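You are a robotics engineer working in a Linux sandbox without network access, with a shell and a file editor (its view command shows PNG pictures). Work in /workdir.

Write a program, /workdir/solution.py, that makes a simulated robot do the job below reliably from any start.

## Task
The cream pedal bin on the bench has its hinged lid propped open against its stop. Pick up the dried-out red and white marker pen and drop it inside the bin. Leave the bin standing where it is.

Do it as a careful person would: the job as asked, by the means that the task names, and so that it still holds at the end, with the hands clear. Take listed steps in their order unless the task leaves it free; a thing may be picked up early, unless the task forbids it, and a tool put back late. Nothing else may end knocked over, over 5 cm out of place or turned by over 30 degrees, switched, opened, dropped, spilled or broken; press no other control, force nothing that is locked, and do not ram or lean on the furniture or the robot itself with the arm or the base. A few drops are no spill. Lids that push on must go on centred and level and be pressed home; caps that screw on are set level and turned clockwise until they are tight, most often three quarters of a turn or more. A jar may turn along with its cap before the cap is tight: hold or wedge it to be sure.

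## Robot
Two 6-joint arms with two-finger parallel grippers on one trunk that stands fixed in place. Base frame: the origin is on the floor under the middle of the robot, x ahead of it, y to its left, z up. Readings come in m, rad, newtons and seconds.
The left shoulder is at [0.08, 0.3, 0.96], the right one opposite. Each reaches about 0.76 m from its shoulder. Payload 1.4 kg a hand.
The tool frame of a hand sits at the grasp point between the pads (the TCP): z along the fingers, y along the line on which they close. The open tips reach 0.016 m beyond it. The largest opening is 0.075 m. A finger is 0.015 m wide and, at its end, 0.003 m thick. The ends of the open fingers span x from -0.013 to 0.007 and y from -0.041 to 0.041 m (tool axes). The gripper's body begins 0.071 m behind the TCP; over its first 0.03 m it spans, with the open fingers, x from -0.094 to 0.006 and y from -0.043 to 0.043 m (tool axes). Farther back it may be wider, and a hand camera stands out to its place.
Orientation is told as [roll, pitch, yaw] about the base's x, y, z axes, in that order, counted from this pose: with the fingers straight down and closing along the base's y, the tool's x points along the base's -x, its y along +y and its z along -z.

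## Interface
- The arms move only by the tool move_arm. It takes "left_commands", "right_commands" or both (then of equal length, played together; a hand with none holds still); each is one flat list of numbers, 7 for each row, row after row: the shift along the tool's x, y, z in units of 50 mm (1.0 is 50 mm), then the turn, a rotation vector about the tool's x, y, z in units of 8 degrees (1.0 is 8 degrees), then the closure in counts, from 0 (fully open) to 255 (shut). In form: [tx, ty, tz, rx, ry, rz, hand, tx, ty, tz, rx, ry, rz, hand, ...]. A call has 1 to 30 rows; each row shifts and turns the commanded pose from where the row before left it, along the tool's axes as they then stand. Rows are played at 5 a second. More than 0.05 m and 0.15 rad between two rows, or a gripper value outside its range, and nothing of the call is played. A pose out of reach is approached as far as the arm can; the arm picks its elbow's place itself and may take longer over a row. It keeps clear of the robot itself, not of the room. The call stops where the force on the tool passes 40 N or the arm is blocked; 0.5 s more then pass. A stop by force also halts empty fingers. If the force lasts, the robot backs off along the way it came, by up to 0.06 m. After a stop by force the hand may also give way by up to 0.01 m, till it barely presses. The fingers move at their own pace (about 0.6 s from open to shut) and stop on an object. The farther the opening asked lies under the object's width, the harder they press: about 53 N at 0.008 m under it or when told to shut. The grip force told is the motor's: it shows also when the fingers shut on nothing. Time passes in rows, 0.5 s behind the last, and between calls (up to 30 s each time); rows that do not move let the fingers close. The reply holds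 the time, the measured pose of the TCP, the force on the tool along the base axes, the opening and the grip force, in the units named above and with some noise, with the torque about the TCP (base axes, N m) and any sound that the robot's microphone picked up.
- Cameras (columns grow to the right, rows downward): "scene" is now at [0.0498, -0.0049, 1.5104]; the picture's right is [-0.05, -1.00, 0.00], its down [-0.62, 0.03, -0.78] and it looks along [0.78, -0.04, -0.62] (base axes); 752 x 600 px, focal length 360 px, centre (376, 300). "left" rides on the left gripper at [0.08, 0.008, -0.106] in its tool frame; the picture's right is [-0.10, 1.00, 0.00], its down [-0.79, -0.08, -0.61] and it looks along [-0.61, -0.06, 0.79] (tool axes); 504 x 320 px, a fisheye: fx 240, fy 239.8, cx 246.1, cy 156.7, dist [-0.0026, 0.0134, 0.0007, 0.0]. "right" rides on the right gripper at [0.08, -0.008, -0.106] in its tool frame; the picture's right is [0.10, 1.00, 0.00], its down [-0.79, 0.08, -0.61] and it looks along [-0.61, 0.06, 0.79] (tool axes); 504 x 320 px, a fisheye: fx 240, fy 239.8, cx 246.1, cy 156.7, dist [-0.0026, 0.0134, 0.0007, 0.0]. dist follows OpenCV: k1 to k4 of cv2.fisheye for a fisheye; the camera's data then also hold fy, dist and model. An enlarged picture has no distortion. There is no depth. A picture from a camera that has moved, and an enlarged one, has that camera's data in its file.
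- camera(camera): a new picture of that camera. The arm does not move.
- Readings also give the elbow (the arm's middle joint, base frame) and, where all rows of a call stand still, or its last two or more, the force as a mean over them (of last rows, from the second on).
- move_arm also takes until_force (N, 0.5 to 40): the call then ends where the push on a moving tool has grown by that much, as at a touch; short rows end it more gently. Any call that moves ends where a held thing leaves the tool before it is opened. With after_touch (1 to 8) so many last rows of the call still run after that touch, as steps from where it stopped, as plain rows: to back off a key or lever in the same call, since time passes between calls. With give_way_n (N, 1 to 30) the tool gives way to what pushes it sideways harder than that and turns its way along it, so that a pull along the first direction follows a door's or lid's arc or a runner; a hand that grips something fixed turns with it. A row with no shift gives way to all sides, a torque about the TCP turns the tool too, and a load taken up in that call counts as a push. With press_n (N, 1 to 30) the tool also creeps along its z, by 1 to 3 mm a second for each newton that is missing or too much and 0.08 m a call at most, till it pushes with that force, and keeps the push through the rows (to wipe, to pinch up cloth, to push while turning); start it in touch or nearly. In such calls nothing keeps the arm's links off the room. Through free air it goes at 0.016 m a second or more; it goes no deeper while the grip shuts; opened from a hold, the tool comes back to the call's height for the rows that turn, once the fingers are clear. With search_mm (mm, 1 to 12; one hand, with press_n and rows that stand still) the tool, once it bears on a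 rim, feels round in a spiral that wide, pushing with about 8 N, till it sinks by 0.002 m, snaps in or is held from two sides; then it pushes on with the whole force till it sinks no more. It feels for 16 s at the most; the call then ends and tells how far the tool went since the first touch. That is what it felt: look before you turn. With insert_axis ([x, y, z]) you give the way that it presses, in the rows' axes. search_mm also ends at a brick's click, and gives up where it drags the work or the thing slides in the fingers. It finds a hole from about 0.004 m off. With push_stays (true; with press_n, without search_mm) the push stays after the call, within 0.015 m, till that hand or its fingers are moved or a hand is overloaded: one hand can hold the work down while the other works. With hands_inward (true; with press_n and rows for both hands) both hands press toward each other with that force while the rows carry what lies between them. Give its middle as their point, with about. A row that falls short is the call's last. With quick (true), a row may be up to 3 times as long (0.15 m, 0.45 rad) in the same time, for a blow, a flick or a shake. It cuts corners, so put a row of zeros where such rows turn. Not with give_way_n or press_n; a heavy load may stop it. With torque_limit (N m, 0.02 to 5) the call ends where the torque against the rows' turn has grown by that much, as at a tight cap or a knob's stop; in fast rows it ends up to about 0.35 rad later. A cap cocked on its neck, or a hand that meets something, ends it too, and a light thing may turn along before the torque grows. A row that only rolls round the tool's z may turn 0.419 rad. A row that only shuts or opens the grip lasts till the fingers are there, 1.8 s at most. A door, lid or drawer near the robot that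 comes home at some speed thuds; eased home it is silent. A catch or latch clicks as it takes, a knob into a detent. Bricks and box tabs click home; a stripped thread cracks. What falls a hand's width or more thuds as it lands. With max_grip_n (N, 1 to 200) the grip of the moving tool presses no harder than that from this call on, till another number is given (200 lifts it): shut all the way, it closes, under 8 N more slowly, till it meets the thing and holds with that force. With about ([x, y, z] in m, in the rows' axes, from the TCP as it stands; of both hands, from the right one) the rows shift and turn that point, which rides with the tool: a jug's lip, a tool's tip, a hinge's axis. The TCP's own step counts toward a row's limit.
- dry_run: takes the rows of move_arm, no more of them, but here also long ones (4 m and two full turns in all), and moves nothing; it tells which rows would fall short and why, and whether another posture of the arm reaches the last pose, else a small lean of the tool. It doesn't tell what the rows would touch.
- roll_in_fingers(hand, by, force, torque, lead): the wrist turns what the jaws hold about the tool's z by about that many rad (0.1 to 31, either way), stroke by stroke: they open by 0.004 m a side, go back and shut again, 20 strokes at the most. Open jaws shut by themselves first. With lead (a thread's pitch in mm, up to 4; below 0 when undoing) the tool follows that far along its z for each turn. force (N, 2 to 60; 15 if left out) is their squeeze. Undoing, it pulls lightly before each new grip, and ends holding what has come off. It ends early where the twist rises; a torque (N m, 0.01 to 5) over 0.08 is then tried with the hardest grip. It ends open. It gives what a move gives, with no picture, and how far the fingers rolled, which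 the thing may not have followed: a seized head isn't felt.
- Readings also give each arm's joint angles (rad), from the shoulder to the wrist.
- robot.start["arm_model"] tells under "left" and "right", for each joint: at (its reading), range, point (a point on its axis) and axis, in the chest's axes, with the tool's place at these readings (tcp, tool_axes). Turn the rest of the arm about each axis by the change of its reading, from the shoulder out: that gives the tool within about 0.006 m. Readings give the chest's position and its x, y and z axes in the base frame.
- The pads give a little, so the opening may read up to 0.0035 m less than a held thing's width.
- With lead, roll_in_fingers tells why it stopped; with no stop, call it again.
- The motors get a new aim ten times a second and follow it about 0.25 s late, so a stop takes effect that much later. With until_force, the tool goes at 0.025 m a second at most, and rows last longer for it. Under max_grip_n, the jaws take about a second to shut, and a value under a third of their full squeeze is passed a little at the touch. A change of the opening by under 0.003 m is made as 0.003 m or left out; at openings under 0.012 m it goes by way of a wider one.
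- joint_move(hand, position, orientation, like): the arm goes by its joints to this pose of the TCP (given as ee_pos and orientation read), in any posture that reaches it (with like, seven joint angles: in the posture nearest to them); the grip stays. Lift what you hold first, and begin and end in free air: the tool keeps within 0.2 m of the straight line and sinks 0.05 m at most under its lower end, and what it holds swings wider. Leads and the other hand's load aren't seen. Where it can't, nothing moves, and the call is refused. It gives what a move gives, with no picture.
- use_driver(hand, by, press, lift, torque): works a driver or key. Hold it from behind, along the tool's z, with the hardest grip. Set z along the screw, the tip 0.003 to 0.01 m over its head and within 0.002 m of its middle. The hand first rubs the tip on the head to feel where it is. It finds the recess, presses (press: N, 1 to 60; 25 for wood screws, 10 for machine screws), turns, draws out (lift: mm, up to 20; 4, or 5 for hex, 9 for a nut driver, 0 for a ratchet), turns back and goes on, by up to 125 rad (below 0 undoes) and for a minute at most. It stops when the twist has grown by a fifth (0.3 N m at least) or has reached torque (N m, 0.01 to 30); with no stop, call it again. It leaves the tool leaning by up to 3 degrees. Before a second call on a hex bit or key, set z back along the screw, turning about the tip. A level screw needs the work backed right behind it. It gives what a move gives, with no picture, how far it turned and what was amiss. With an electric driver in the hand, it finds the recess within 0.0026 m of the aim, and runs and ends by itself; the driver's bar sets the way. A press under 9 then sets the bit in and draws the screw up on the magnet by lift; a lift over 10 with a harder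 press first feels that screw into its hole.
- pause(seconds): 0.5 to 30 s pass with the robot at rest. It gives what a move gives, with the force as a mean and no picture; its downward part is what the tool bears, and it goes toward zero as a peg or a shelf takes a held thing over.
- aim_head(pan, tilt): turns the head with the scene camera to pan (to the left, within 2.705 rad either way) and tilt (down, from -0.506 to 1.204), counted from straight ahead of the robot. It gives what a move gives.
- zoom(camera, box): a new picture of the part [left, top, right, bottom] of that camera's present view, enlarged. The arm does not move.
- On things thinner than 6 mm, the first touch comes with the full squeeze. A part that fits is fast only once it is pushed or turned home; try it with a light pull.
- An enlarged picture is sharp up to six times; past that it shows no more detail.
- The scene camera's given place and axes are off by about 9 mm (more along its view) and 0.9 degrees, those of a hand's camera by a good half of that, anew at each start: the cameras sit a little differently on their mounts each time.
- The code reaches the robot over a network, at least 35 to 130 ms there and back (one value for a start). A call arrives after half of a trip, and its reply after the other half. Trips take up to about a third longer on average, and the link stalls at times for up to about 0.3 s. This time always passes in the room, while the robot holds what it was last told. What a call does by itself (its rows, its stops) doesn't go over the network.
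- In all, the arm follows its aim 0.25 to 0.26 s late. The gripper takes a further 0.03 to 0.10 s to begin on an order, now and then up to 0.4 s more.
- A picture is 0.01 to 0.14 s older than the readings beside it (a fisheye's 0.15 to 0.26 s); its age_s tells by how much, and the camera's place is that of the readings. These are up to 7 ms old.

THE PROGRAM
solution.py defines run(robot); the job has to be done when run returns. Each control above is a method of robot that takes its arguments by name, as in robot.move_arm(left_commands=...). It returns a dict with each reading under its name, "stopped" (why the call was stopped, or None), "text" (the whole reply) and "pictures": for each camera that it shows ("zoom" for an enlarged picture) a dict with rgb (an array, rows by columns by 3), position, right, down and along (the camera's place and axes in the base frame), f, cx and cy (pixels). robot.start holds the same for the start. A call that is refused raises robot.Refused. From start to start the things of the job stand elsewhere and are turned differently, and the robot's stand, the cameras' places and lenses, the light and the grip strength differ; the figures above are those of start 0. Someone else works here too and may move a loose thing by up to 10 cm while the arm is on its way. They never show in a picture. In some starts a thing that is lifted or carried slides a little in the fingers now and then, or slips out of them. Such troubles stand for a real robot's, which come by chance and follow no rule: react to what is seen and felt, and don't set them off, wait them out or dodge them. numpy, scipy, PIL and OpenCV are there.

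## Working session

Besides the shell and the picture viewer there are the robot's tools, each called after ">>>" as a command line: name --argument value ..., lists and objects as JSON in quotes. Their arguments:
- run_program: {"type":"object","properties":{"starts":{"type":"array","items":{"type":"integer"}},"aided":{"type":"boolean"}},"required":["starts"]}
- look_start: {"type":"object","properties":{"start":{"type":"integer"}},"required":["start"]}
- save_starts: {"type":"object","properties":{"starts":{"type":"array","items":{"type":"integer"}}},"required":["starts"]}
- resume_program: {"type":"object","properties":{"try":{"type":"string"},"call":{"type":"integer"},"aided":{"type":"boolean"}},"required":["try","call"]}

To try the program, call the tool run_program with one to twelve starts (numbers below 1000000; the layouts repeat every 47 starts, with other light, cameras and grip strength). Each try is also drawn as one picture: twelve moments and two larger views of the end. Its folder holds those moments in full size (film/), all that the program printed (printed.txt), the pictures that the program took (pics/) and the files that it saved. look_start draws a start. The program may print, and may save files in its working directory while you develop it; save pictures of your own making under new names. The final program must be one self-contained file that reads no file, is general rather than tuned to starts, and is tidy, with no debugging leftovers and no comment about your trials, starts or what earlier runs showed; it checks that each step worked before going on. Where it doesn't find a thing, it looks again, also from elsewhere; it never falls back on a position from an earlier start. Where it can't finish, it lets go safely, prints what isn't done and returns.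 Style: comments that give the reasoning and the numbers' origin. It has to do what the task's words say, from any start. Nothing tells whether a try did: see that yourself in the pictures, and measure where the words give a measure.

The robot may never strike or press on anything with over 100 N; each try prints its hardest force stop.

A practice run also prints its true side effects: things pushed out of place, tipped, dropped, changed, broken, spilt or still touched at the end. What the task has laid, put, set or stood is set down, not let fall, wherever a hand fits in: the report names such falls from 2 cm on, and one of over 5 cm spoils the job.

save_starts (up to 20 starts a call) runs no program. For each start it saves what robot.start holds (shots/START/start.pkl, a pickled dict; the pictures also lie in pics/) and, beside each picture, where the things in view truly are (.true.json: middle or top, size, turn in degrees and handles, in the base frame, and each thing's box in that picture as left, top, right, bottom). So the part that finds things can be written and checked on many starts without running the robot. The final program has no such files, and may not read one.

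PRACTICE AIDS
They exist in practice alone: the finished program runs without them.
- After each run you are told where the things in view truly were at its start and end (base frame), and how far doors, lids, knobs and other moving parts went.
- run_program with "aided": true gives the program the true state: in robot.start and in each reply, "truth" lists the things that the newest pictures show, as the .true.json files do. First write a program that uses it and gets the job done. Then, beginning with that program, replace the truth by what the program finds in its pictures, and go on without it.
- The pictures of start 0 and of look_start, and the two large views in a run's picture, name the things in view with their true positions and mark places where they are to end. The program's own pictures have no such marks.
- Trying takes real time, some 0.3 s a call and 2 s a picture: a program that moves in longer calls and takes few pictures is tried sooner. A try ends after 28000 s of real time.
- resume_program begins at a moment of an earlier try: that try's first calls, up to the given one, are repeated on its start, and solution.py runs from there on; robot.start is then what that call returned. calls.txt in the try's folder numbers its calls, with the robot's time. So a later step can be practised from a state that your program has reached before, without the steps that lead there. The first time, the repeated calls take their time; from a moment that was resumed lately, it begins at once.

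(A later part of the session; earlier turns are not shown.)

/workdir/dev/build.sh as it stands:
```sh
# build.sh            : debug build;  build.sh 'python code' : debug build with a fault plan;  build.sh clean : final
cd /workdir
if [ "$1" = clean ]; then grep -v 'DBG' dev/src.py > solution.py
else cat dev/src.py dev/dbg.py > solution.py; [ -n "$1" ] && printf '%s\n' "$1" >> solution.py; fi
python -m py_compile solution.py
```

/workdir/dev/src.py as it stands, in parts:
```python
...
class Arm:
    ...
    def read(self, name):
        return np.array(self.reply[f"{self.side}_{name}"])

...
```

```bash
cd /workdir && sed -n 330,640p solution.py
```

```text
        edges = [(band_edge(view.nudged(x[2:]), np.r_[x[:2], 0], z, way, span), z)
                 for z, way in ((RIM_BAND_Z, 1), (FOOT_BAND_Z, -1))]
        x = least_squares(misfit, x, loss="cauchy", x_scale=0.01).x
    if np.sum(np.abs(misfit(x)[:-3]) < 1) < 45:  # about half of the 98 points sought must fit
        return None
    return np.r_[x[:2], 0], x[2:]


# ---------------------------------------------------------------- obstacles

class Room:
    """What the arm has to keep clear of: the bin with its lid and pedal, and the other things on the bench.

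    There is no depth, so a cell counts as filled where it and all cells under it show as something other than bench.
    That errs on the safe side, behind things.
    """

    CELL = 0.01
    CORNER = np.array([0.2, -0.8, BENCH_Z + 0.005])
    SHAPE = (85, 160, 40)

    def __init__(self, view, bin_middle, pen, doubt=0.0):
        self.bin = bin_middle
        self.offset = np.zeros(3)  # where the hand camera sees things, less where the scene camera does

        # A strip beside the bin gives the bench's colour, and its front edge where the dark underside begins.
        # The top's front face shows as 0.025 more of bench.
        back = np.arange(0, 0.4, 0.005)
        beside = bin_middle + np.stack(np.broadcast_arrays(-back[:, None], np.arange(0.15, 0.45, 0.01), BENCH_Z), -1)
        strip = np.stack([view.sample(view.rgb[..., c], beside) for c in range(3)], -1)
        bench = np.median(strip[:12], axis=(0, 1))
        self.edge = bin_middle[0] - back[np.argmax(np.median(strip.mean(2), axis=1) < 0.6 * bench.mean())] + 0.025

        # Things are coloured, darker than a shadow, or have edges. The pen itself and its shadow are no obstacle;
        # doubt is how far from the given place they may show.
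        colour = cv2.GaussianBlur(view.rgb / np.float32(bench), (0, 0), 1.0)
        high, low = colour.max(2), colour.min(2)
        contrast = cv2.morphologyEx(colour.mean(2), cv2.MORPH_GRADIENT, np.ones((3, 3)))
        thing = np.uint8((low < 0.72 * high) | (high < 0.45) | (contrast > 0.15))
        if pen is not None:
            ends = view.project(pen[0] + np.outer([-PEN_HALF, PEN_HALF], pen[1])).round().astype(int)
            width = int(2 * (0.016 + doubt) * view.focal[0] / norm(pen[0] - view.origin)) + 4
            own = cv2.line(np.zeros_like(thing), tuple(ends[0]), tuple(ends[1]), 1, width) > 0
            thing[own & (reddish(colour) | (low > 0.72 * high))] = 0
        # Small bench-coloured islands are white labels on things.
        thing = cv2.morphologyEx(thing, cv2.MORPH_CLOSE, np.ones((7, 7)))
        _, regions, stats, _ = cv2.connectedComponentsWithStats(1 - thing, connectivity=4)
        thing |= stats[regions, cv2.CC_STAT_AREA] < (0.15 * view.focal[0]) ** 2

        # Apart from the bin, whose shape is known, nothing in reach is taller than the 0.24 of a cracker box.
        cells = self.CORNER + self.CELL * np.moveaxis(np.indices(self.SHAPE), 0, -1)
        solid = np.logical_and.accumulate(view.sample(np.float32(thing), cells) > 0.3, axis=2)
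        solid &= (cells[..., 0] > self.edge + 0.015) & (cells[..., 2] < BENCH_Z + 0.24)
        solid &= norm(cells[..., :2] - bin_middle[:2]) > BIN_RADIUS + 0.015
        self.distance = (ndimage.distance_transform_edt(~solid) - 0.5) * self.CELL

    def shifted(self, offset):
        other = copy.copy(self)
        other.offset = offset
        return other

    def clearance(self, balls, hollow=False):
        """The smallest gap between each set of balls and anything; if hollow, they may dip into the bin's mouth."""
        points, radii = balls[..., :3] - self.offset, balls[..., 3]
        index = np.moveaxis((points - self.CORNER) / self.CELL, -1, 0)
        things = ndimage.map_coordinates(self.distance, index, order=1, mode="nearest")
        x, y, z = np.moveaxis(points - self.bin, -1, 0)
        out, over = np.hypot(x, y) - BIN_RADIUS, z - RIM_Z
        if hollow:
            out = np.maximum(out, MOUTH_RADIUS - np.hypot(x, y))
        body = np.hypot(np.maximum(out, 0), np.maximum(over, 0)) + np.minimum(np.maximum(out, over), 0)
        # The lid stands up behind the mouth and the pedal juts out in front; their boxes allow for a turned bin.
        lid = norm(np.maximum(np.stack([0.1 - x, np.abs(y) - 0.16, -over], -1), 0))
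        pedal = norm(np.maximum(np.stack([np.abs(x + 0.15) - 0.03, np.abs(y) - 0.07, z - BENCH_Z - 0.045], -1), 0))
        return (np.min([things, body, lid, pedal], 0) - radii).min(-1)


# ---------------------------------------------------------------- the arm

def hand_balls(opening):
    """The hand in the tool frame, from the robot's description and its looks: on either side a finger's two edges
    and the slide and housing behind it; then the motor, the camera's bracket and the camera.
    """
    half = opening / 2
    side = np.vstack([
        chain((0.004, half + 0.001, 0.013), (0.002, half + 0.018, -0.062), 0.004, 6),
        chain((-0.010, half + 0.001, 0.013), (-0.082, half + 0.018, -0.062), 0.004, 7),
        chain((-0.002, half + 0.014, -0.066), (-0.08, half + 0.014, -0.066), 0.01, 5),
        chain((-0.003, 0.034, -0.082), (-0.085, 0.034, -0.082), 0.012, 5)])
    return np.vstack([side, side * [1, -1, 1, 1],
                      [[-0.085, 0, -0.09, 0.018]],
                      chain((-0.044, 0, -0.105), (-0.044, 0, -0.18), 0.033, 4),
                      chain((0.0, 0, -0.137), (0.06, 0, -0.124), 0.009, 4),
                      [[0.089, 0, -0.118, 0.021]]])


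def loaded_balls(held, opening=2 * PEN_RADIUS):
    """The hand with the pen in it."""
    middle, axis = held
    reach = (PEN_HALF - 0.006) * axis
    return np.vstack([hand_balls(opening), chain(middle - reach, middle + reach, PEN_RADIUS + 0.001, 7)])


class Arm:
    """One arm. Its ways are planned as postures q = [azimuth, shoulder, elbow, wrist pitch, yaw, roll], so that every
    row is in reach. Rows count from the commanded pose, which the readings trail, so that pose is kept in aim.
    """

    # Link lengths and joint ranges of robot.start["arm_model"]; the ranges are cut short of their stops and of the
    # straight elbow.
    SHOULDER, UPPER, FORE, WRIST = 0.02, 0.264, np.array([-0.06, 0, 0.245]), 0.074
    TO_TCP = np.array([0.044, 0, 0.1663])
    LOW = np.array([-1.6, -0.6, 0.38, -1.48, -1.45, -2.0])
    HIGH = np.array([1.6, 2.0, 2.9, 1.48, 1.45, 2.0])

    def __init__(self, robot, side):
        self.robot, self.side = robot, side
        self.outward = 1 if side == "left" else -1
        self.base = np.array([0.06, 0.3 * self.outward, 0.96])
        self.opening = MAX_OPENING
        self.reply = robot.start
        self.aim = self.pose()
        self.adrift = False

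    def forward(self, q):
        """The TCP, the tool's axes, and balls for the forearm and the wrist."""
        azimuth, shoulder, elbow, pitch, yaw, roll = np.moveaxis(q, -1, 0)
        at_elbow = self.base + self.SHOULDER * heading(azimuth) + self.UPPER * turn("ZY", azimuth, shoulder)[..., 2]
        at_wrist = at_elbow + turn("ZY", azimuth, shoulder + elbow) @ self.FORE
        link = turn("ZY", azimuth, shoulder + elbow + pitch)
        at_hand = at_wrist + self.WRIST * link[..., 2]
        axes = link @ turn("XZ", yaw, roll)
        links = [(at_wrist + (at_elbow - at_wrist) * part, 0.045) for part in (0, 0.25, 0.5, 0.75)]
        links += [(at_hand - out * link[..., 0], 0.04) for out in (0.04, 0.07)]
        links += [(at_wrist - 0.05 * link[..., 0], 0.04)]
        balls = np.stack([np.concatenate([p, np.full_like(p[..., :1], r)], -1) for p, r in links], -2)
        return at_hand + axes @ self.TO_TCP, axes, balls

    def inverse(self, tcp, axes):
        """The posture with the elbow up. A pose that is too far gives a straight elbow, which allows() rejects."""
        hand = tcp - axes @ self.TO_TCP - self.base
        azimuth = bearing(hand)
        lean, yaw, roll = Rotation.from_matrix(turn("ZY", -azimuth, 0) @ axes).as_euler("YXZ").T
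        lean = (lean + np.pi / 2) % (2 * np.pi) - np.pi / 2
        out = norm(hand[..., :2]) - self.SHOULDER - self.WRIST * np.sin(lean)
        up = hand[..., 2] - self.WRIST * np.cos(lean)
        fore = norm(self.FORE)
        cosine = (out ** 2 + up ** 2 - self.UPPER ** 2 - fore ** 2) / (2 * self.UPPER * fore)
        bend = np.arccos(np.clip(cosine, -1, 1))
        shoulder = np.arctan2(out, up) - np.arctan2(fore * np.sin(bend), self.UPPER + fore * np.cos(bend))
        elbow = bend - np.arctan2(self.FORE[0], self.FORE[2])
        return np.stack([azimuth, shoulder, elbow, lean - shoulder - elbow, yaw, roll], -1)

    def allows(self, q):
        return np.all((q > self.LOW) & (q < self.HIGH), -1)

    def balls(self, q, in_tool):
        """The balls of the links, and those given in the tool frame, at these postures."""
        tcp, axes, links = self.forward(q)
        points = tcp[..., None, :] + in_tool[:, :3] @ np.swapaxes(axes, -1, -2)
        radii = np.broadcast_to(in_tool[:, 3:], points.shape[:-1] + (1,))
        return np.concatenate([np.concatenate([points, radii], -1), links], -2)

    def read(self, name):
        return np.array(self.reply[f"{self.side}_{name}"])

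    def pose(self):
        """The TCP and the tool's axes as read; the orientation counts from axes along -x, y and -z."""
        return self.read("ee_pos"), Rotation.from_euler("xyz", self.read("orientation")).as_matrix() * [-1, 1, -1]

    def holds_pen(self):
        """The pads give, so the pen's 16 to 20 mm may read up to 3.5 mm less."""
        return self.opening == 0 and 0.011 < self.read("grip_width") < 0.024

    def look(self):
        return View(self.robot.camera(camera=self.side)["pictures"][self.side])

    def play(self, poses, openings=None):
        """Go through the poses, one row each, in move_arm's units. A stop, by force or by a lost load, is a Setback."""
        rows = []
        for k, (tcp, axes) in enumerate(poses):
            if openings is not None:
                self.opening = openings[k]
            before, frame = self.aim
            rows.append([*(frame.T @ (tcp - before) / 0.05),
                         *Rotation.from_matrix(frame.T @ axes).as_rotvec(degrees=True) / 8,
                         round(255 * (1 - self.opening / MAX_OPENING))])
            self.aim = tcp, axes
        for first in range(0, len(rows), 30):
            commands = [float(value) for row in rows[first:first + 30] for value in row]
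            self.reply = self.robot.move_arm(**{f"{self.side}_commands": commands})
            if self.reply["stopped"]:
                self.aim, self.adrift = self.pose(), True
                raise Setback(f"the arm was stopped ({self.reply['stopped']})")

    def follow(self, waypoints, step=0.03):
        """Go straight in joint space through the postures, by at most step and 0.13 rad a row. Two still rows at
        the end outlast the arm's lag and the age of a hand camera's picture.
        """
        poses, here = [], self.inverse(*self.aim)
        for there in waypoints:
            tcp, axes, _ = self.forward(np.linspace(here, there, 21))
            turns = Rotation.from_matrix(np.swapaxes(axes[:-1], 1, 2) @ axes[1:]).magnitude()
            count = int(np.ceil(20 * max(norm(np.diff(tcp, axis=0)).max() / step, turns.max() / 0.13, 0.01)))
            poses += zip(*self.forward(np.linspace(here, there, count + 1)[1:])[:2])
            here = there
        self.play(poses + [poses[-1]] * 2)

    def shift(self, by, step=0.02):
        tcp, axes = self.aim
        count = max(1, int(np.ceil(norm(by) / step)))
        self.play([(tcp + by * min(k / count, 1), axes) for k in range(1, count + 3)])

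    def let_go(self):
        """Open and wait: six rows cover the fingers' delay and way, and the pen's fall."""
        self.opening = OPENING
        self.play([self.aim] * 6)

    def realign(self):
        """After a stop the commanded pose is known only roughly. In free air, joint_move sets it outright."""
        if self.adrift:
            tcp, axes = self.aim
            orientation = Rotation.from_matrix(axes * [-1, 1, -1]).as_euler("xyz")
            self.reply = self.robot.joint_move(hand=self.side, position=tcp.tolist(), orientation=orientation.tolist(),
                                               like=self.read("joint angles").tolist())
            self.adrift = False


# ---------------------------------------------------------------- planning

def route(arm, room, goal, in_tool, carrying=False):
    """Postures that lead to the goal by one point between, found by an ever narrower random search. The way is short
    but tries to keep 0.045 clear of everything, which covers the errors of both the scene camera and the arm.
    """
    start = arm.inverse(*arm.aim)
    spread = np.array([0.2, 0.25, 0.35, 0.35, 0.2, 0.5])
    random = np.random.default_rng(0)
    parts = np.linspace(0, 1, 13)[1:, None, None]
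    via = (start + goal) / 2
    for scale in (1, 0.5, 0.25):
        noise = (goal - start) * random.uniform(-0.5, 0.5, (150, 6)) + spread * random.normal(size=(150, 6))
        vias = np.clip(np.vstack([via, via + scale * noise]), arm.LOW, arm.HIGH)
        paths = np.concatenate([start + (vias - start) * parts, vias + (goal - vias) * parts]).reshape(-1, 6)
        balls = arm.balls(paths, in_tool)
        gap = np.minimum(room.clearance(balls), (balls[..., 2] - balls[..., 3]).min(-1) - BENCH_Z).reshape(24, -1)
        tcp = arm.forward(paths)[0].reshape(24, -1, 3)
        cost = (0.05 * (norm(vias - start) + norm(goal - vias)) + 0.5 * norm(np.diff(tcp, axis=0)).sum(0)
                + 400 * np.sum(np.maximum(0.045 - gap, 0) ** 2, 0))
        if carrying:  # well over the bench, a pen that slips can be picked up again
            cost += 10 * np.mean(np.maximum(room.edge + 0.12 - tcp[..., 0], 0), 0)
        best = cost.argmin()
        via = vias[best]
    if gap[:, best].min() < min(0.005, gap[0, best], gap[-1, best]):
        raise Setback("there is no free way for the arm")
    return [via, goal]


def plan_grasp(arm, room, pen, tried, like=None):
    """The best grasp across the pen that is in reach and clear of things, unlike the postures tried and, when a
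    grasp is only being corrected, like that one.

    Candidates differ in which end the camera is at (flip), the place on the pen (along), the hand's tilt in the pen's
    upright plane (pitch) and out of it (lean), and how far the jaws must turn the pen as they shut (skew). The best
    is upright and square, 0.03 from the middle toward the camera: that end later hangs down, and a short one lets the
    hand cross the rim low.
    """
    middle, axis = pen
    yaw = bearing(axis)
    flip, along, pitch, lean, skew = grid([0, np.pi], [-0.03, -0.015, 0], np.radians(np.arange(-50, 41, 5)),
                                          np.radians(np.arange(-36, 37, 3)), np.radians(np.arange(-40, 41, 10)))
    axes = turn("ZXY", yaw + flip + skew, lean, np.pi - pitch)
    grip = middle + along[:, None] * heading(yaw + flip)
    # The fingers reach past the pen's axis until a tip's lowest corner (3 mm thick, 10 mm off centre) is on the bench.
    depth = (PEN_RADIUS - (PEN_RADIUS + 0.003) * np.abs(axes[:, 2, 1]) - 0.01 * np.abs(axes[:, 2, 0])) / -axes[:, 2, 2]
    tcp = grip + (depth - TIP)[:, None] * axes[..., 2]
    q, q_hover = arm.inverse(tcp, axes), arm.inverse(tcp - HOVER * axes[..., 2], axes)

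    # Each departure is scaled by how much of it is still harmless; a nearly straight elbow or a large roll costs too.
    cost = ((lean / 0.25) ** 2 + (pitch / 0.6) ** 2 + (skew / 0.25) ** 2 + (along / 0.03 + 1) ** 2
            + 2 * np.maximum(0.75 - q[:, 2], 0) + 0.1 * q[:, 5] ** 2)
    for before in tried:
        cost += 3 * np.maximum(1 - norm(q - before) / 0.4, 0)
    if like is not None:
        cost += 2 * norm(q - like)
    fit = np.flatnonzero(arm.allows(q) & arm.allows(q_hover))
    if not len(fit):
        raise Setback("the pen is out of reach")
    fit = fit[np.argsort(cost[fit])[:8000]]

    # A gap of 0.04 is ample, and a brush of 0.005 is the last resort for a pen that lies against something. The hover
    # needs 0.01 more while only the scene camera has seen the place. The bench is known better than the things, so
    # behind the fingers the hand may come 0.01 nearer to it, but it must not touch it before the fingertips do.
    hand = hand_balls(OPENING)
    balls = arm.balls(q[fit], hand)
    behind = np.r_[hand[:, 2] < -0.05, np.ones(balls.shape[1] - len(hand), bool)]
    over_bench = (balls[:, behind, 2] - balls[:, behind, 3]).min(1) - BENCH_Z
    gap = np.min([room.clearance(balls), room.clearance(arm.balls((q[fit] + q_hover[fit]) / 2, hand)),
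                  room.clearance(arm.balls(q_hover[fit], hand)) - (0.01 if like is None else 0), over_bench + 0.01], 0)
    usable = (gap > -0.005) & (over_bench > 0.005)
    if not usable.any():
        raise Setback("there is no room for the hand at the pen")
    k = np.where(usable, cost[fit] + (np.maximum(0.04 - gap, 0) / 0.012) ** 2, np.inf).argmin()
    best = fit[k]
    aligned = axes[best].T @ heading(yaw + skew[best])
    held = axes[best].T @ (grip[best] - tcp[best]) + along[best] * aligned * np.sign(aligned[0]), aligned
    return dict(q=q[best], hover=q_hover[best], tcp=tcp[best], axes=axes[best], held=held)


def plan_lift(arm, room, grasp):
    """The posture to lift the pen to: back along the fingers, but no nearer to the bench's edge than reach and room
    demand, so that the pen stays over the bench.
```

```bash
cd /workdir && sed -n 640,940p solution.py; awk 'length>120 {print NR": "$0}' solution.py; python -m pyflakes solution.py 2>&1 | head
```

```text
    demand, so that the pen stays over the bench.
    """
    back = -HOVER * grasp["axes"][:, 2]
    for share in (0, 0.25, 0.5, 0.75):
        q = arm.inverse(grasp["tcp"] + np.r_[max(back[0], share * back[0]), back[1:]], grasp["axes"])
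        if arm.allows(q) and room.clearance(arm.balls(q, hand_balls(OPENING))) > 0.02:
            return q
    return grasp["hover"]


def plan_crossing(arm, room, held, headroom):
    """Two postures with the hand as level as the reach allows and the pen's lower end headroom above the rim: beside
    the bin, and swung over its near side, where the camera is 0.195 from the axis and so sees the whole rim.
    """
    middle = room.bin + room.offset
    azimuth = bearing(middle - arm.base)
    ends = held[0] + np.outer([-PEN_HALF, PEN_HALF], held[1])
    for pitch in np.radians(np.arange(0, 41, 2.5)):
        axes = turn("ZY", azimuth, np.pi / 2 - pitch)
        tcp = middle - (0.195 + axes @ HAND_CAMERA @ heading(azimuth)) * heading(azimuth)
        tcp[2] = RIM_Z + headroom + max(-(ends @ axes[2]).min(), 0.035)
        over = arm.inverse(tcp, axes)
        if arm.allows(over):
            swing = arm.outward * (BIN_RADIUS + 0.095) / norm((tcp - arm.base)[:2])
            return over + [swing, 0, 0, 0, 0, 0], over
    raise Setback("the bin is out of reach")


def plan_drop(arm, room, held, leeway):
    """The posture to let go in: the pen 0.06 inside the mouth's edge and as low as can be, with the hand about leeway
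    clear of the rim. The hand stays near level about its own axis, or the pen would lie on a finger as they open.
    """
    middle = room.bin + room.offset
    azimuth = bearing(middle - arm.base)
    short, height, pitch, roll = grid(np.arange(0.03, 0.101, 0.005), np.arange(0.03, 0.101, 0.005),
                                      np.radians(np.arange(-10, 31, 2.5)), np.radians([-20, 0, 20]))
    axes = turn("ZYZ", azimuth, np.pi / 2 - pitch, roll)
    tcp = middle - short[:, None] * heading(azimuth) + (RIM_Z + height[:, None]) * UP
    q = arm.inverse(tcp, axes)
    fit = arm.allows(q)
    if not fit.any():
        raise Setback("the bin is out of reach")
    q, tcp, axes, roll = q[fit], tcp[fit], axes[fit], roll[fit]

    load, start = loaded_balls(held, OPENING), arm.inverse(*arm.aim)
    way = [start + part * (q - start) for part in (0.5, 0.75, 1)]
    gap = np.min([room.clearance(arm.balls(postures, load), hollow=True) for postures in way], 0)
    centre, axis = tcp + axes @ held[0], axes @ held[1]
    lower_end = centre - PEN_HALF * np.sign(axis[:, 2:]) * axis
    margin = MOUTH_RADIUS - np.maximum(norm((centre - middle)[:, :2]), norm((lower_end - middle)[:, :2]))
    above = centre[:, 2] - middle[2] - RIM_Z
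    cost = ((np.maximum(0.06 - margin, 0) / 0.015) ** 2 + (np.maximum(leeway - gap, 0) / 0.008) ** 2
            + (roll / 0.6) ** 2 + (above / 0.1) ** 2 + (np.maximum(above - 0.09, 0) / 0.01) ** 2)
    k = cost.argmin()
    if margin[k] < PEN_RADIUS + 0.005 or gap[k] < 0.005:
        raise Setback("the pen cannot be brought well over the bin's mouth")
    return q[k]


# ---------------------------------------------------------------- the job

class Job:
    # For the left arm: swung outward and raised, short of the bench and out of the scene camera's way.
    PARKED = np.array([0.8, 0.2, 1.5, 1.15, 0.0, 0.0])
    ATTEMPTS = 10
    # Heights of the pen's lower end over the rim, by the readings. The outstretched hand may truly be 0.04 lower, so
    # it crosses at the first, and comes down a step only while its camera is still too high to see the rim.
    HEADROOMS = (0.065, 0.045, 0.025, 0.005)

    def __init__(self, robot):
        self.robot = robot
        self.left, self.right = Arm(robot, "left"), Arm(robot, "right")
        self.arm = self.left
        self.unmoved = {self.left, self.right}
        self.scene = self.room = self.grasp = None
        self.way_out = None  # where the hand goes first when it leaves the pen or the bin
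        self.tried = []  # the postures of the grasps so far
        self.surveyed = np.full(3, np.inf)  # where the pen was last looked for
        self.over_bin = self.landed = False

    def park(self, arm):
        parked = self.PARKED * [arm.outward, 1, 1, 1, 1, 1]
        first = arm in self.unmoved
        if first:  # the fingertips begin near the bench's edge and at about its height
            self.unmoved.remove(arm)
            arm.shift(0.09 * UP)
        if first or self.room is None:
            arm.follow([parked])
        elif norm(arm.inverse(*arm.aim) - parked) > 0.01:
            arm.follow(route(arm, self.room, parked, hand_balls(arm.opening)))
        arm.realign()

    def back_out(self):
        goal, self.way_out = self.way_out, None
        if goal is not None:
            self.arm.follow([goal], step=0.015)

    def withdraw(self):
        """From any state to a parked, empty hand. A pen that is still held is laid back where it was taken from."""
        arm = self.arm
        if arm.opening < OPENING and not arm.holds_pen():
            arm.let_go()
        self.back_out()
        if arm.holds_pen():
            self.over_bin = False
            arm.follow(route(arm, self.room, self.grasp["hover"], loaded_balls(self.grasp["held"]), carrying=True))
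            self.way_out = self.grasp["hover"]
            arm.shift(self.grasp["tcp"] - 0.005 * UP - arm.aim[0], step=0.006)
            arm.let_go()
            self.back_out()
        self.park(arm)

    def scene_view(self):
        return View(self.robot.camera(camera="scene")["pictures"]["scene"])

    def locate_bin(self):
        """A view, the bin's axis in it and the camera's error; failing that, with both arms aside and the head turned."""
        pan, tilt = self.robot.start["head pan, tilt"]
        for glance in (None, 0.0, 0.4, -0.4):
            if glance is not None:
                self.park(self.right)
                self.robot.aim_head(pan=pan + glance, tilt=tilt)
            view = self.scene_view()
            found = find_bin(view)
            if found is not None:
                return view, *found
        raise Setback("the bin was not found")

    def survey(self):
        """Map the bench anew and return the pen, or None. A pen that points away shows only a speck of its far end,
        so the bench on either side of the bin is also looked at enlarged, 2.5 times.
        """
        view, middle, error = self.locate_bin()
        self.scene = view.nudged(error)
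        pen = pen_from_scene(self.scene)
        size = np.array(view.grey.shape[::-1])
        for side in (0.25, -0.25):
            if pen is None:
                corner = np.clip(view.project(middle + [0, side, BENCH_Z]) - 0.2 * size, 0, 0.6 * size)
                box = np.r_[corner, corner + 0.4 * size].round().astype(int).tolist()
                pen = pen_from_scene(View(self.robot.zoom(camera="scene", box=box)["pictures"]["zoom"]).nudged(error))
        self.room = Room(self.scene, middle, pen)
        return pen

    def search(self):
        """Look for the pen from elsewhere: with the other arm out of the way, and with each hand's camera toward the
        bin, ahead and outward. From a little before and above the bench's edge, it sees all of the bench in reach.
        """
        for arm in (self.left, self.right):
            if arm in self.unmoved:
                self.park(arm)
                pen = self.survey()
                if pen is not None:
                    return pen
            self.arm = arm
            for azimuth in np.array([-0.3, 0.1, 0.5]) * arm.outward:
                tcp = arm.base + (self.room.edge - 0.1) * heading(azimuth)
                lookout = arm.inverse(np.r_[tcp[:2], BENCH_Z + 0.17], turn("ZY", azimuth, np.pi - 0.45))
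                if arm.allows(lookout) and self.room.clearance(arm.balls(lookout, hand_balls(MAX_OPENING))) > 0.03:
                    arm.opening = MAX_OPENING
                    arm.follow(route(arm, self.room, lookout, hand_balls(MAX_OPENING)))
                    pen = pen_from_hand(arm.look(), arm.pose()[0])
                    if pen is not None:
                        self.room = Room(self.scene, self.room.bin, pen, doubt=0.03)
                        return pen
            self.park(arm)
        return None

    def sight(self, pen, tolerance):
        """The pen as the hand camera sees it. If that is further off than errors explain, it has been moved."""
        view = self.arm.look()
        seen = pen_from_hand(view, self.arm.pose()[0]) or pen_from_end(view, pen)
        if seen is None or norm(seen[0] - pen[0]) > tolerance or seen[1] @ pen[1] < np.cos(np.radians(16)):
            raise Setback("the pen is no longer where it was seen")
        return seen

    def feel_for_bench(self, expected):
        """Press down in small steps until the hand no longer follows: 0.01 of lag is a touch of some 5 N. The force
        reading is too full of friction to tell that. A touch a pen's thickness too high is not the bench, and with
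        none the fingers are past the bench's edge, so the readings have to do.
        """
        arm = self.arm
        for _ in range(4):
            before = arm.pose()[0][2]
            arm.shift(-0.005 * UP)
            if arm.pose()[0][2] > max(before - 0.002, arm.aim[0][2] + 0.009):
                break
        else:
            arm.shift((expected - 0.005 - arm.aim[0][2]) * UP)
        if arm.pose()[0][2] > expected + 1.5 * PEN_RADIUS:
            raise Setback("a fingertip came down on something")

    def check_grip(self):
        if not self.arm.holds_pen():
            raise Setback("the pen is not in the fingers")

    def pick(self, pen):
        room = self.room
        arm = self.left if pen[0][1] > room.bin[1] else self.right
        if arm is not self.arm:
            self.park(self.arm)
            self.arm = arm
            self.park(arm)
        grasp = plan_grasp(arm, room, pen, self.tried)
        self.tried.append(grasp["q"])
        arm.opening = OPENING
        arm.follow(route(arm, room, grasp["hover"], hand_balls(MAX_OPENING)))

        # The scene camera and the arm are each some 0.02 off, and by the same amount for the things round the pen.
        # Where two surveys in turn agree, the pen has not been moved, and a larger difference is their error too.
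        before, self.surveyed = self.surveyed, pen[0]
        seen = self.sight(pen, tolerance=0.06 if norm(pen[0] - before) < 0.01 else 0.04)
        room.offset = seen[0] - pen[0]
        self.grasp = grasp = plan_grasp(arm, room, seen, self.tried[:-1], like=grasp["q"])
        # The arm's error changes with its posture, so the last look is from just over the pen.
        self.way_out = grasp["hover"]
        arm.follow([grasp["hover"], arm.inverse(grasp["tcp"] - 0.035 * grasp["axes"][:, 2], grasp["axes"])], step=0.015)
        grasp["tcp"] = grasp["tcp"] + self.sight(seen, tolerance=0.02)[0] - seen[0]

        # A leaning hand's lower finger touches early and rises as it shuts, so the hand sinks by that much meanwhile.
        sink = abs(grasp["axes"][2, 1]) * (OPENING / 2 - PEN_RADIUS)
        arm.shift(grasp["tcp"] + (sink - 0.005) * UP - arm.aim[0], step=0.008)
        self.feel_for_bench(grasp["tcp"][2] + sink)
        tcp, axes = arm.aim
        arm.play([(tcp - sink * min(k / 4, 1) * UP, axes) for k in range(1, 9)],
                 openings=[*np.linspace(OPENING, 2 * PEN_RADIUS, 5)[1:], 0, 0, 0, 0])
        self.check_grip()
        self.way_out = plan_lift(arm, room, grasp)
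        self.back_out()
        self.check_grip()
        # If much less of the pen sticks out than planned, it has swung round or is held by its very end. The picture
        # may deceive, though, so it is laid back for a better grip only while there are attempts to spare.
        held = pen_in_fingers(arm.look(), *arm.pose(), grasp["held"])
        if (held is None or held[0][0] < grasp["held"][0][0] - 0.012) and len(self.tried) <= self.ATTEMPTS / 2:
            raise Setback("the pen sits badly in the fingers")

    def deliver(self):
        arm, room, held = self.arm, self.room, self.grasp["held"]
        beside, _ = plan_crossing(arm, room, held, self.HEADROOMS[0])
        arm.follow(route(arm, room, beside, loaded_balls(held), carrying=True))
        self.check_grip()

        # The bin is light enough to be dragged without a stop by force, so it is crossed only on fresh looks: the
        # pen may have slid in the fingers, and someone may have moved the bin.
        held = pen_in_fingers(arm.look(), *arm.pose(), held) or held
        found = find_bin(self.scene_view())
        if found is not None and norm(found[0] - room.bin) > 0.02:
            room.bin = found[0]
        beside, over = plan_crossing(arm, room, held, self.HEADROOMS[0])
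        arm.follow([beside, over], step=0.02)
        self.check_grip()
        self.way_out, self.over_bin = over, True

        leeway = 0.045  # for the rim as the scene camera saw it; the hand's own view of it needs less
        for headroom in self.HEADROOMS:
            if headroom < self.HEADROOMS[0]:
                arm.follow([plan_crossing(arm, room, held, headroom)[1]], step=0.01)
            view = arm.look()
            held = pen_in_fingers(view, *arm.pose(), held) or held
            rim = rim_from_hand(view, room.bin + room.offset)
            if rim is not None and norm(rim - room.bin - room.offset) < 0.07:
                room, leeway = room.shifted(rim - room.bin), 0.032
                break
        arm.follow([plan_drop(arm, room, held, leeway)], step=0.01)
        self.check_grip()
        arm.let_go()
        self.landed = "thud" in str(arm.reply.get("heard"))

    def run(self):
        """Returns None once the pen is in the bin, else why it is not.

        No camera can see the bin's bottom. The pen counts as inside when it left the hand over the mouth and is
        not on the bench; unless it was heard to land, the bench is searched with all cameras first.
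        """
        trouble = "it came down beside the bin"
        for attempt in range(self.ATTEMPTS + 1):
            try:
                self.withdraw()
                pen = self.survey()
                if pen is None and not self.landed:
                    pen = self.search()
                if pen is None:
                    return None if self.over_bin else "it is nowhere to be seen"
                self.over_bin = self.landed = False
                if attempt < self.ATTEMPTS:
                    self.pick(pen)
                    self.deliver()
            except (Setback, self.robot.Refused) as why:
                trouble = str(why)
                print(f"Starting afresh: {trouble}.")
        return trouble


def run(robot):
    trouble = Job(robot).run()
    print("The pen is in the bin." if trouble is None else f"Not done: the pen has not been put in the bin; {trouble}.")
756:         """A view, the bin's axis in it and the camera's error; failing that, with both arms aside and the head turned."""
python3.13: No module named pyflakes
```

```bash
cd /workdir && python - <<'E'
p='dev/src.py'
s=open(p).read()
a='"""A view, the bin\'s axis in it and the camera\'s error; failing that, with both arms aside and the head turned."""'
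b='"""A view, the bin\'s axis in it and the camera\'s error; if need be with both arms aside and the head turned."""'
assert a in s
open(p,'w').write(s.replace(a,b))
E
sh dev/build.sh clean; awk 'length>120 {print NR": "length}' solution.py
python - <<'E'
import ast,collections
src=open('/workdir/solution.py').read()
t=ast.parse(src)
loads=collections.Counter()
for n in ast.walk(t):
    if isinstance(n,ast.Name) and isinstance(n.ctx,ast.Load): loads[n.id]+=1
    if isinstance(n,ast.Attribute) and isinstance(n.ctx,ast.Load): loads[n.attr]+=1
for n in ast.walk(t):
    if isinstance(n,(ast.FunctionDef,ast.ClassDef)) and not loads[n.name]: print('unused def',n.name)
    if isinstance(n,ast.Attribute) and isinstance(n.ctx,ast.Store) and not loads[n.attr]: print('unused attr',n.attr)
    if isinstance(n,ast.FunctionDef):
        st={m.id for m in ast.walk(n) if isinstance(m,ast.Name) and isinstance(m.ctx,ast.Store)}|{a.arg for a in n.args.args}
        ld={m.id for m in ast.walk(n) if isinstance(m,ast.Name) and isinstance(m.ctx,ast.Load)}
        if st-ld-{'_','self'}: print(n.name,st-ld)
for n in t.body:
    if isinstance(n,ast.Assign):
        for m in ast.walk(n):
            if isinstance(m,ast.Name) and isinstance(m.ctx,ast.Store) and not loads[m.id]: print('unused const',m.id)
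print('open(' in src, 'truth' in src)
E
cp solution.py dev/solution_clean_v1.py
```

```text
unused def __init__
unused def __init__
unused def __init__
unused def __init__
False False
```

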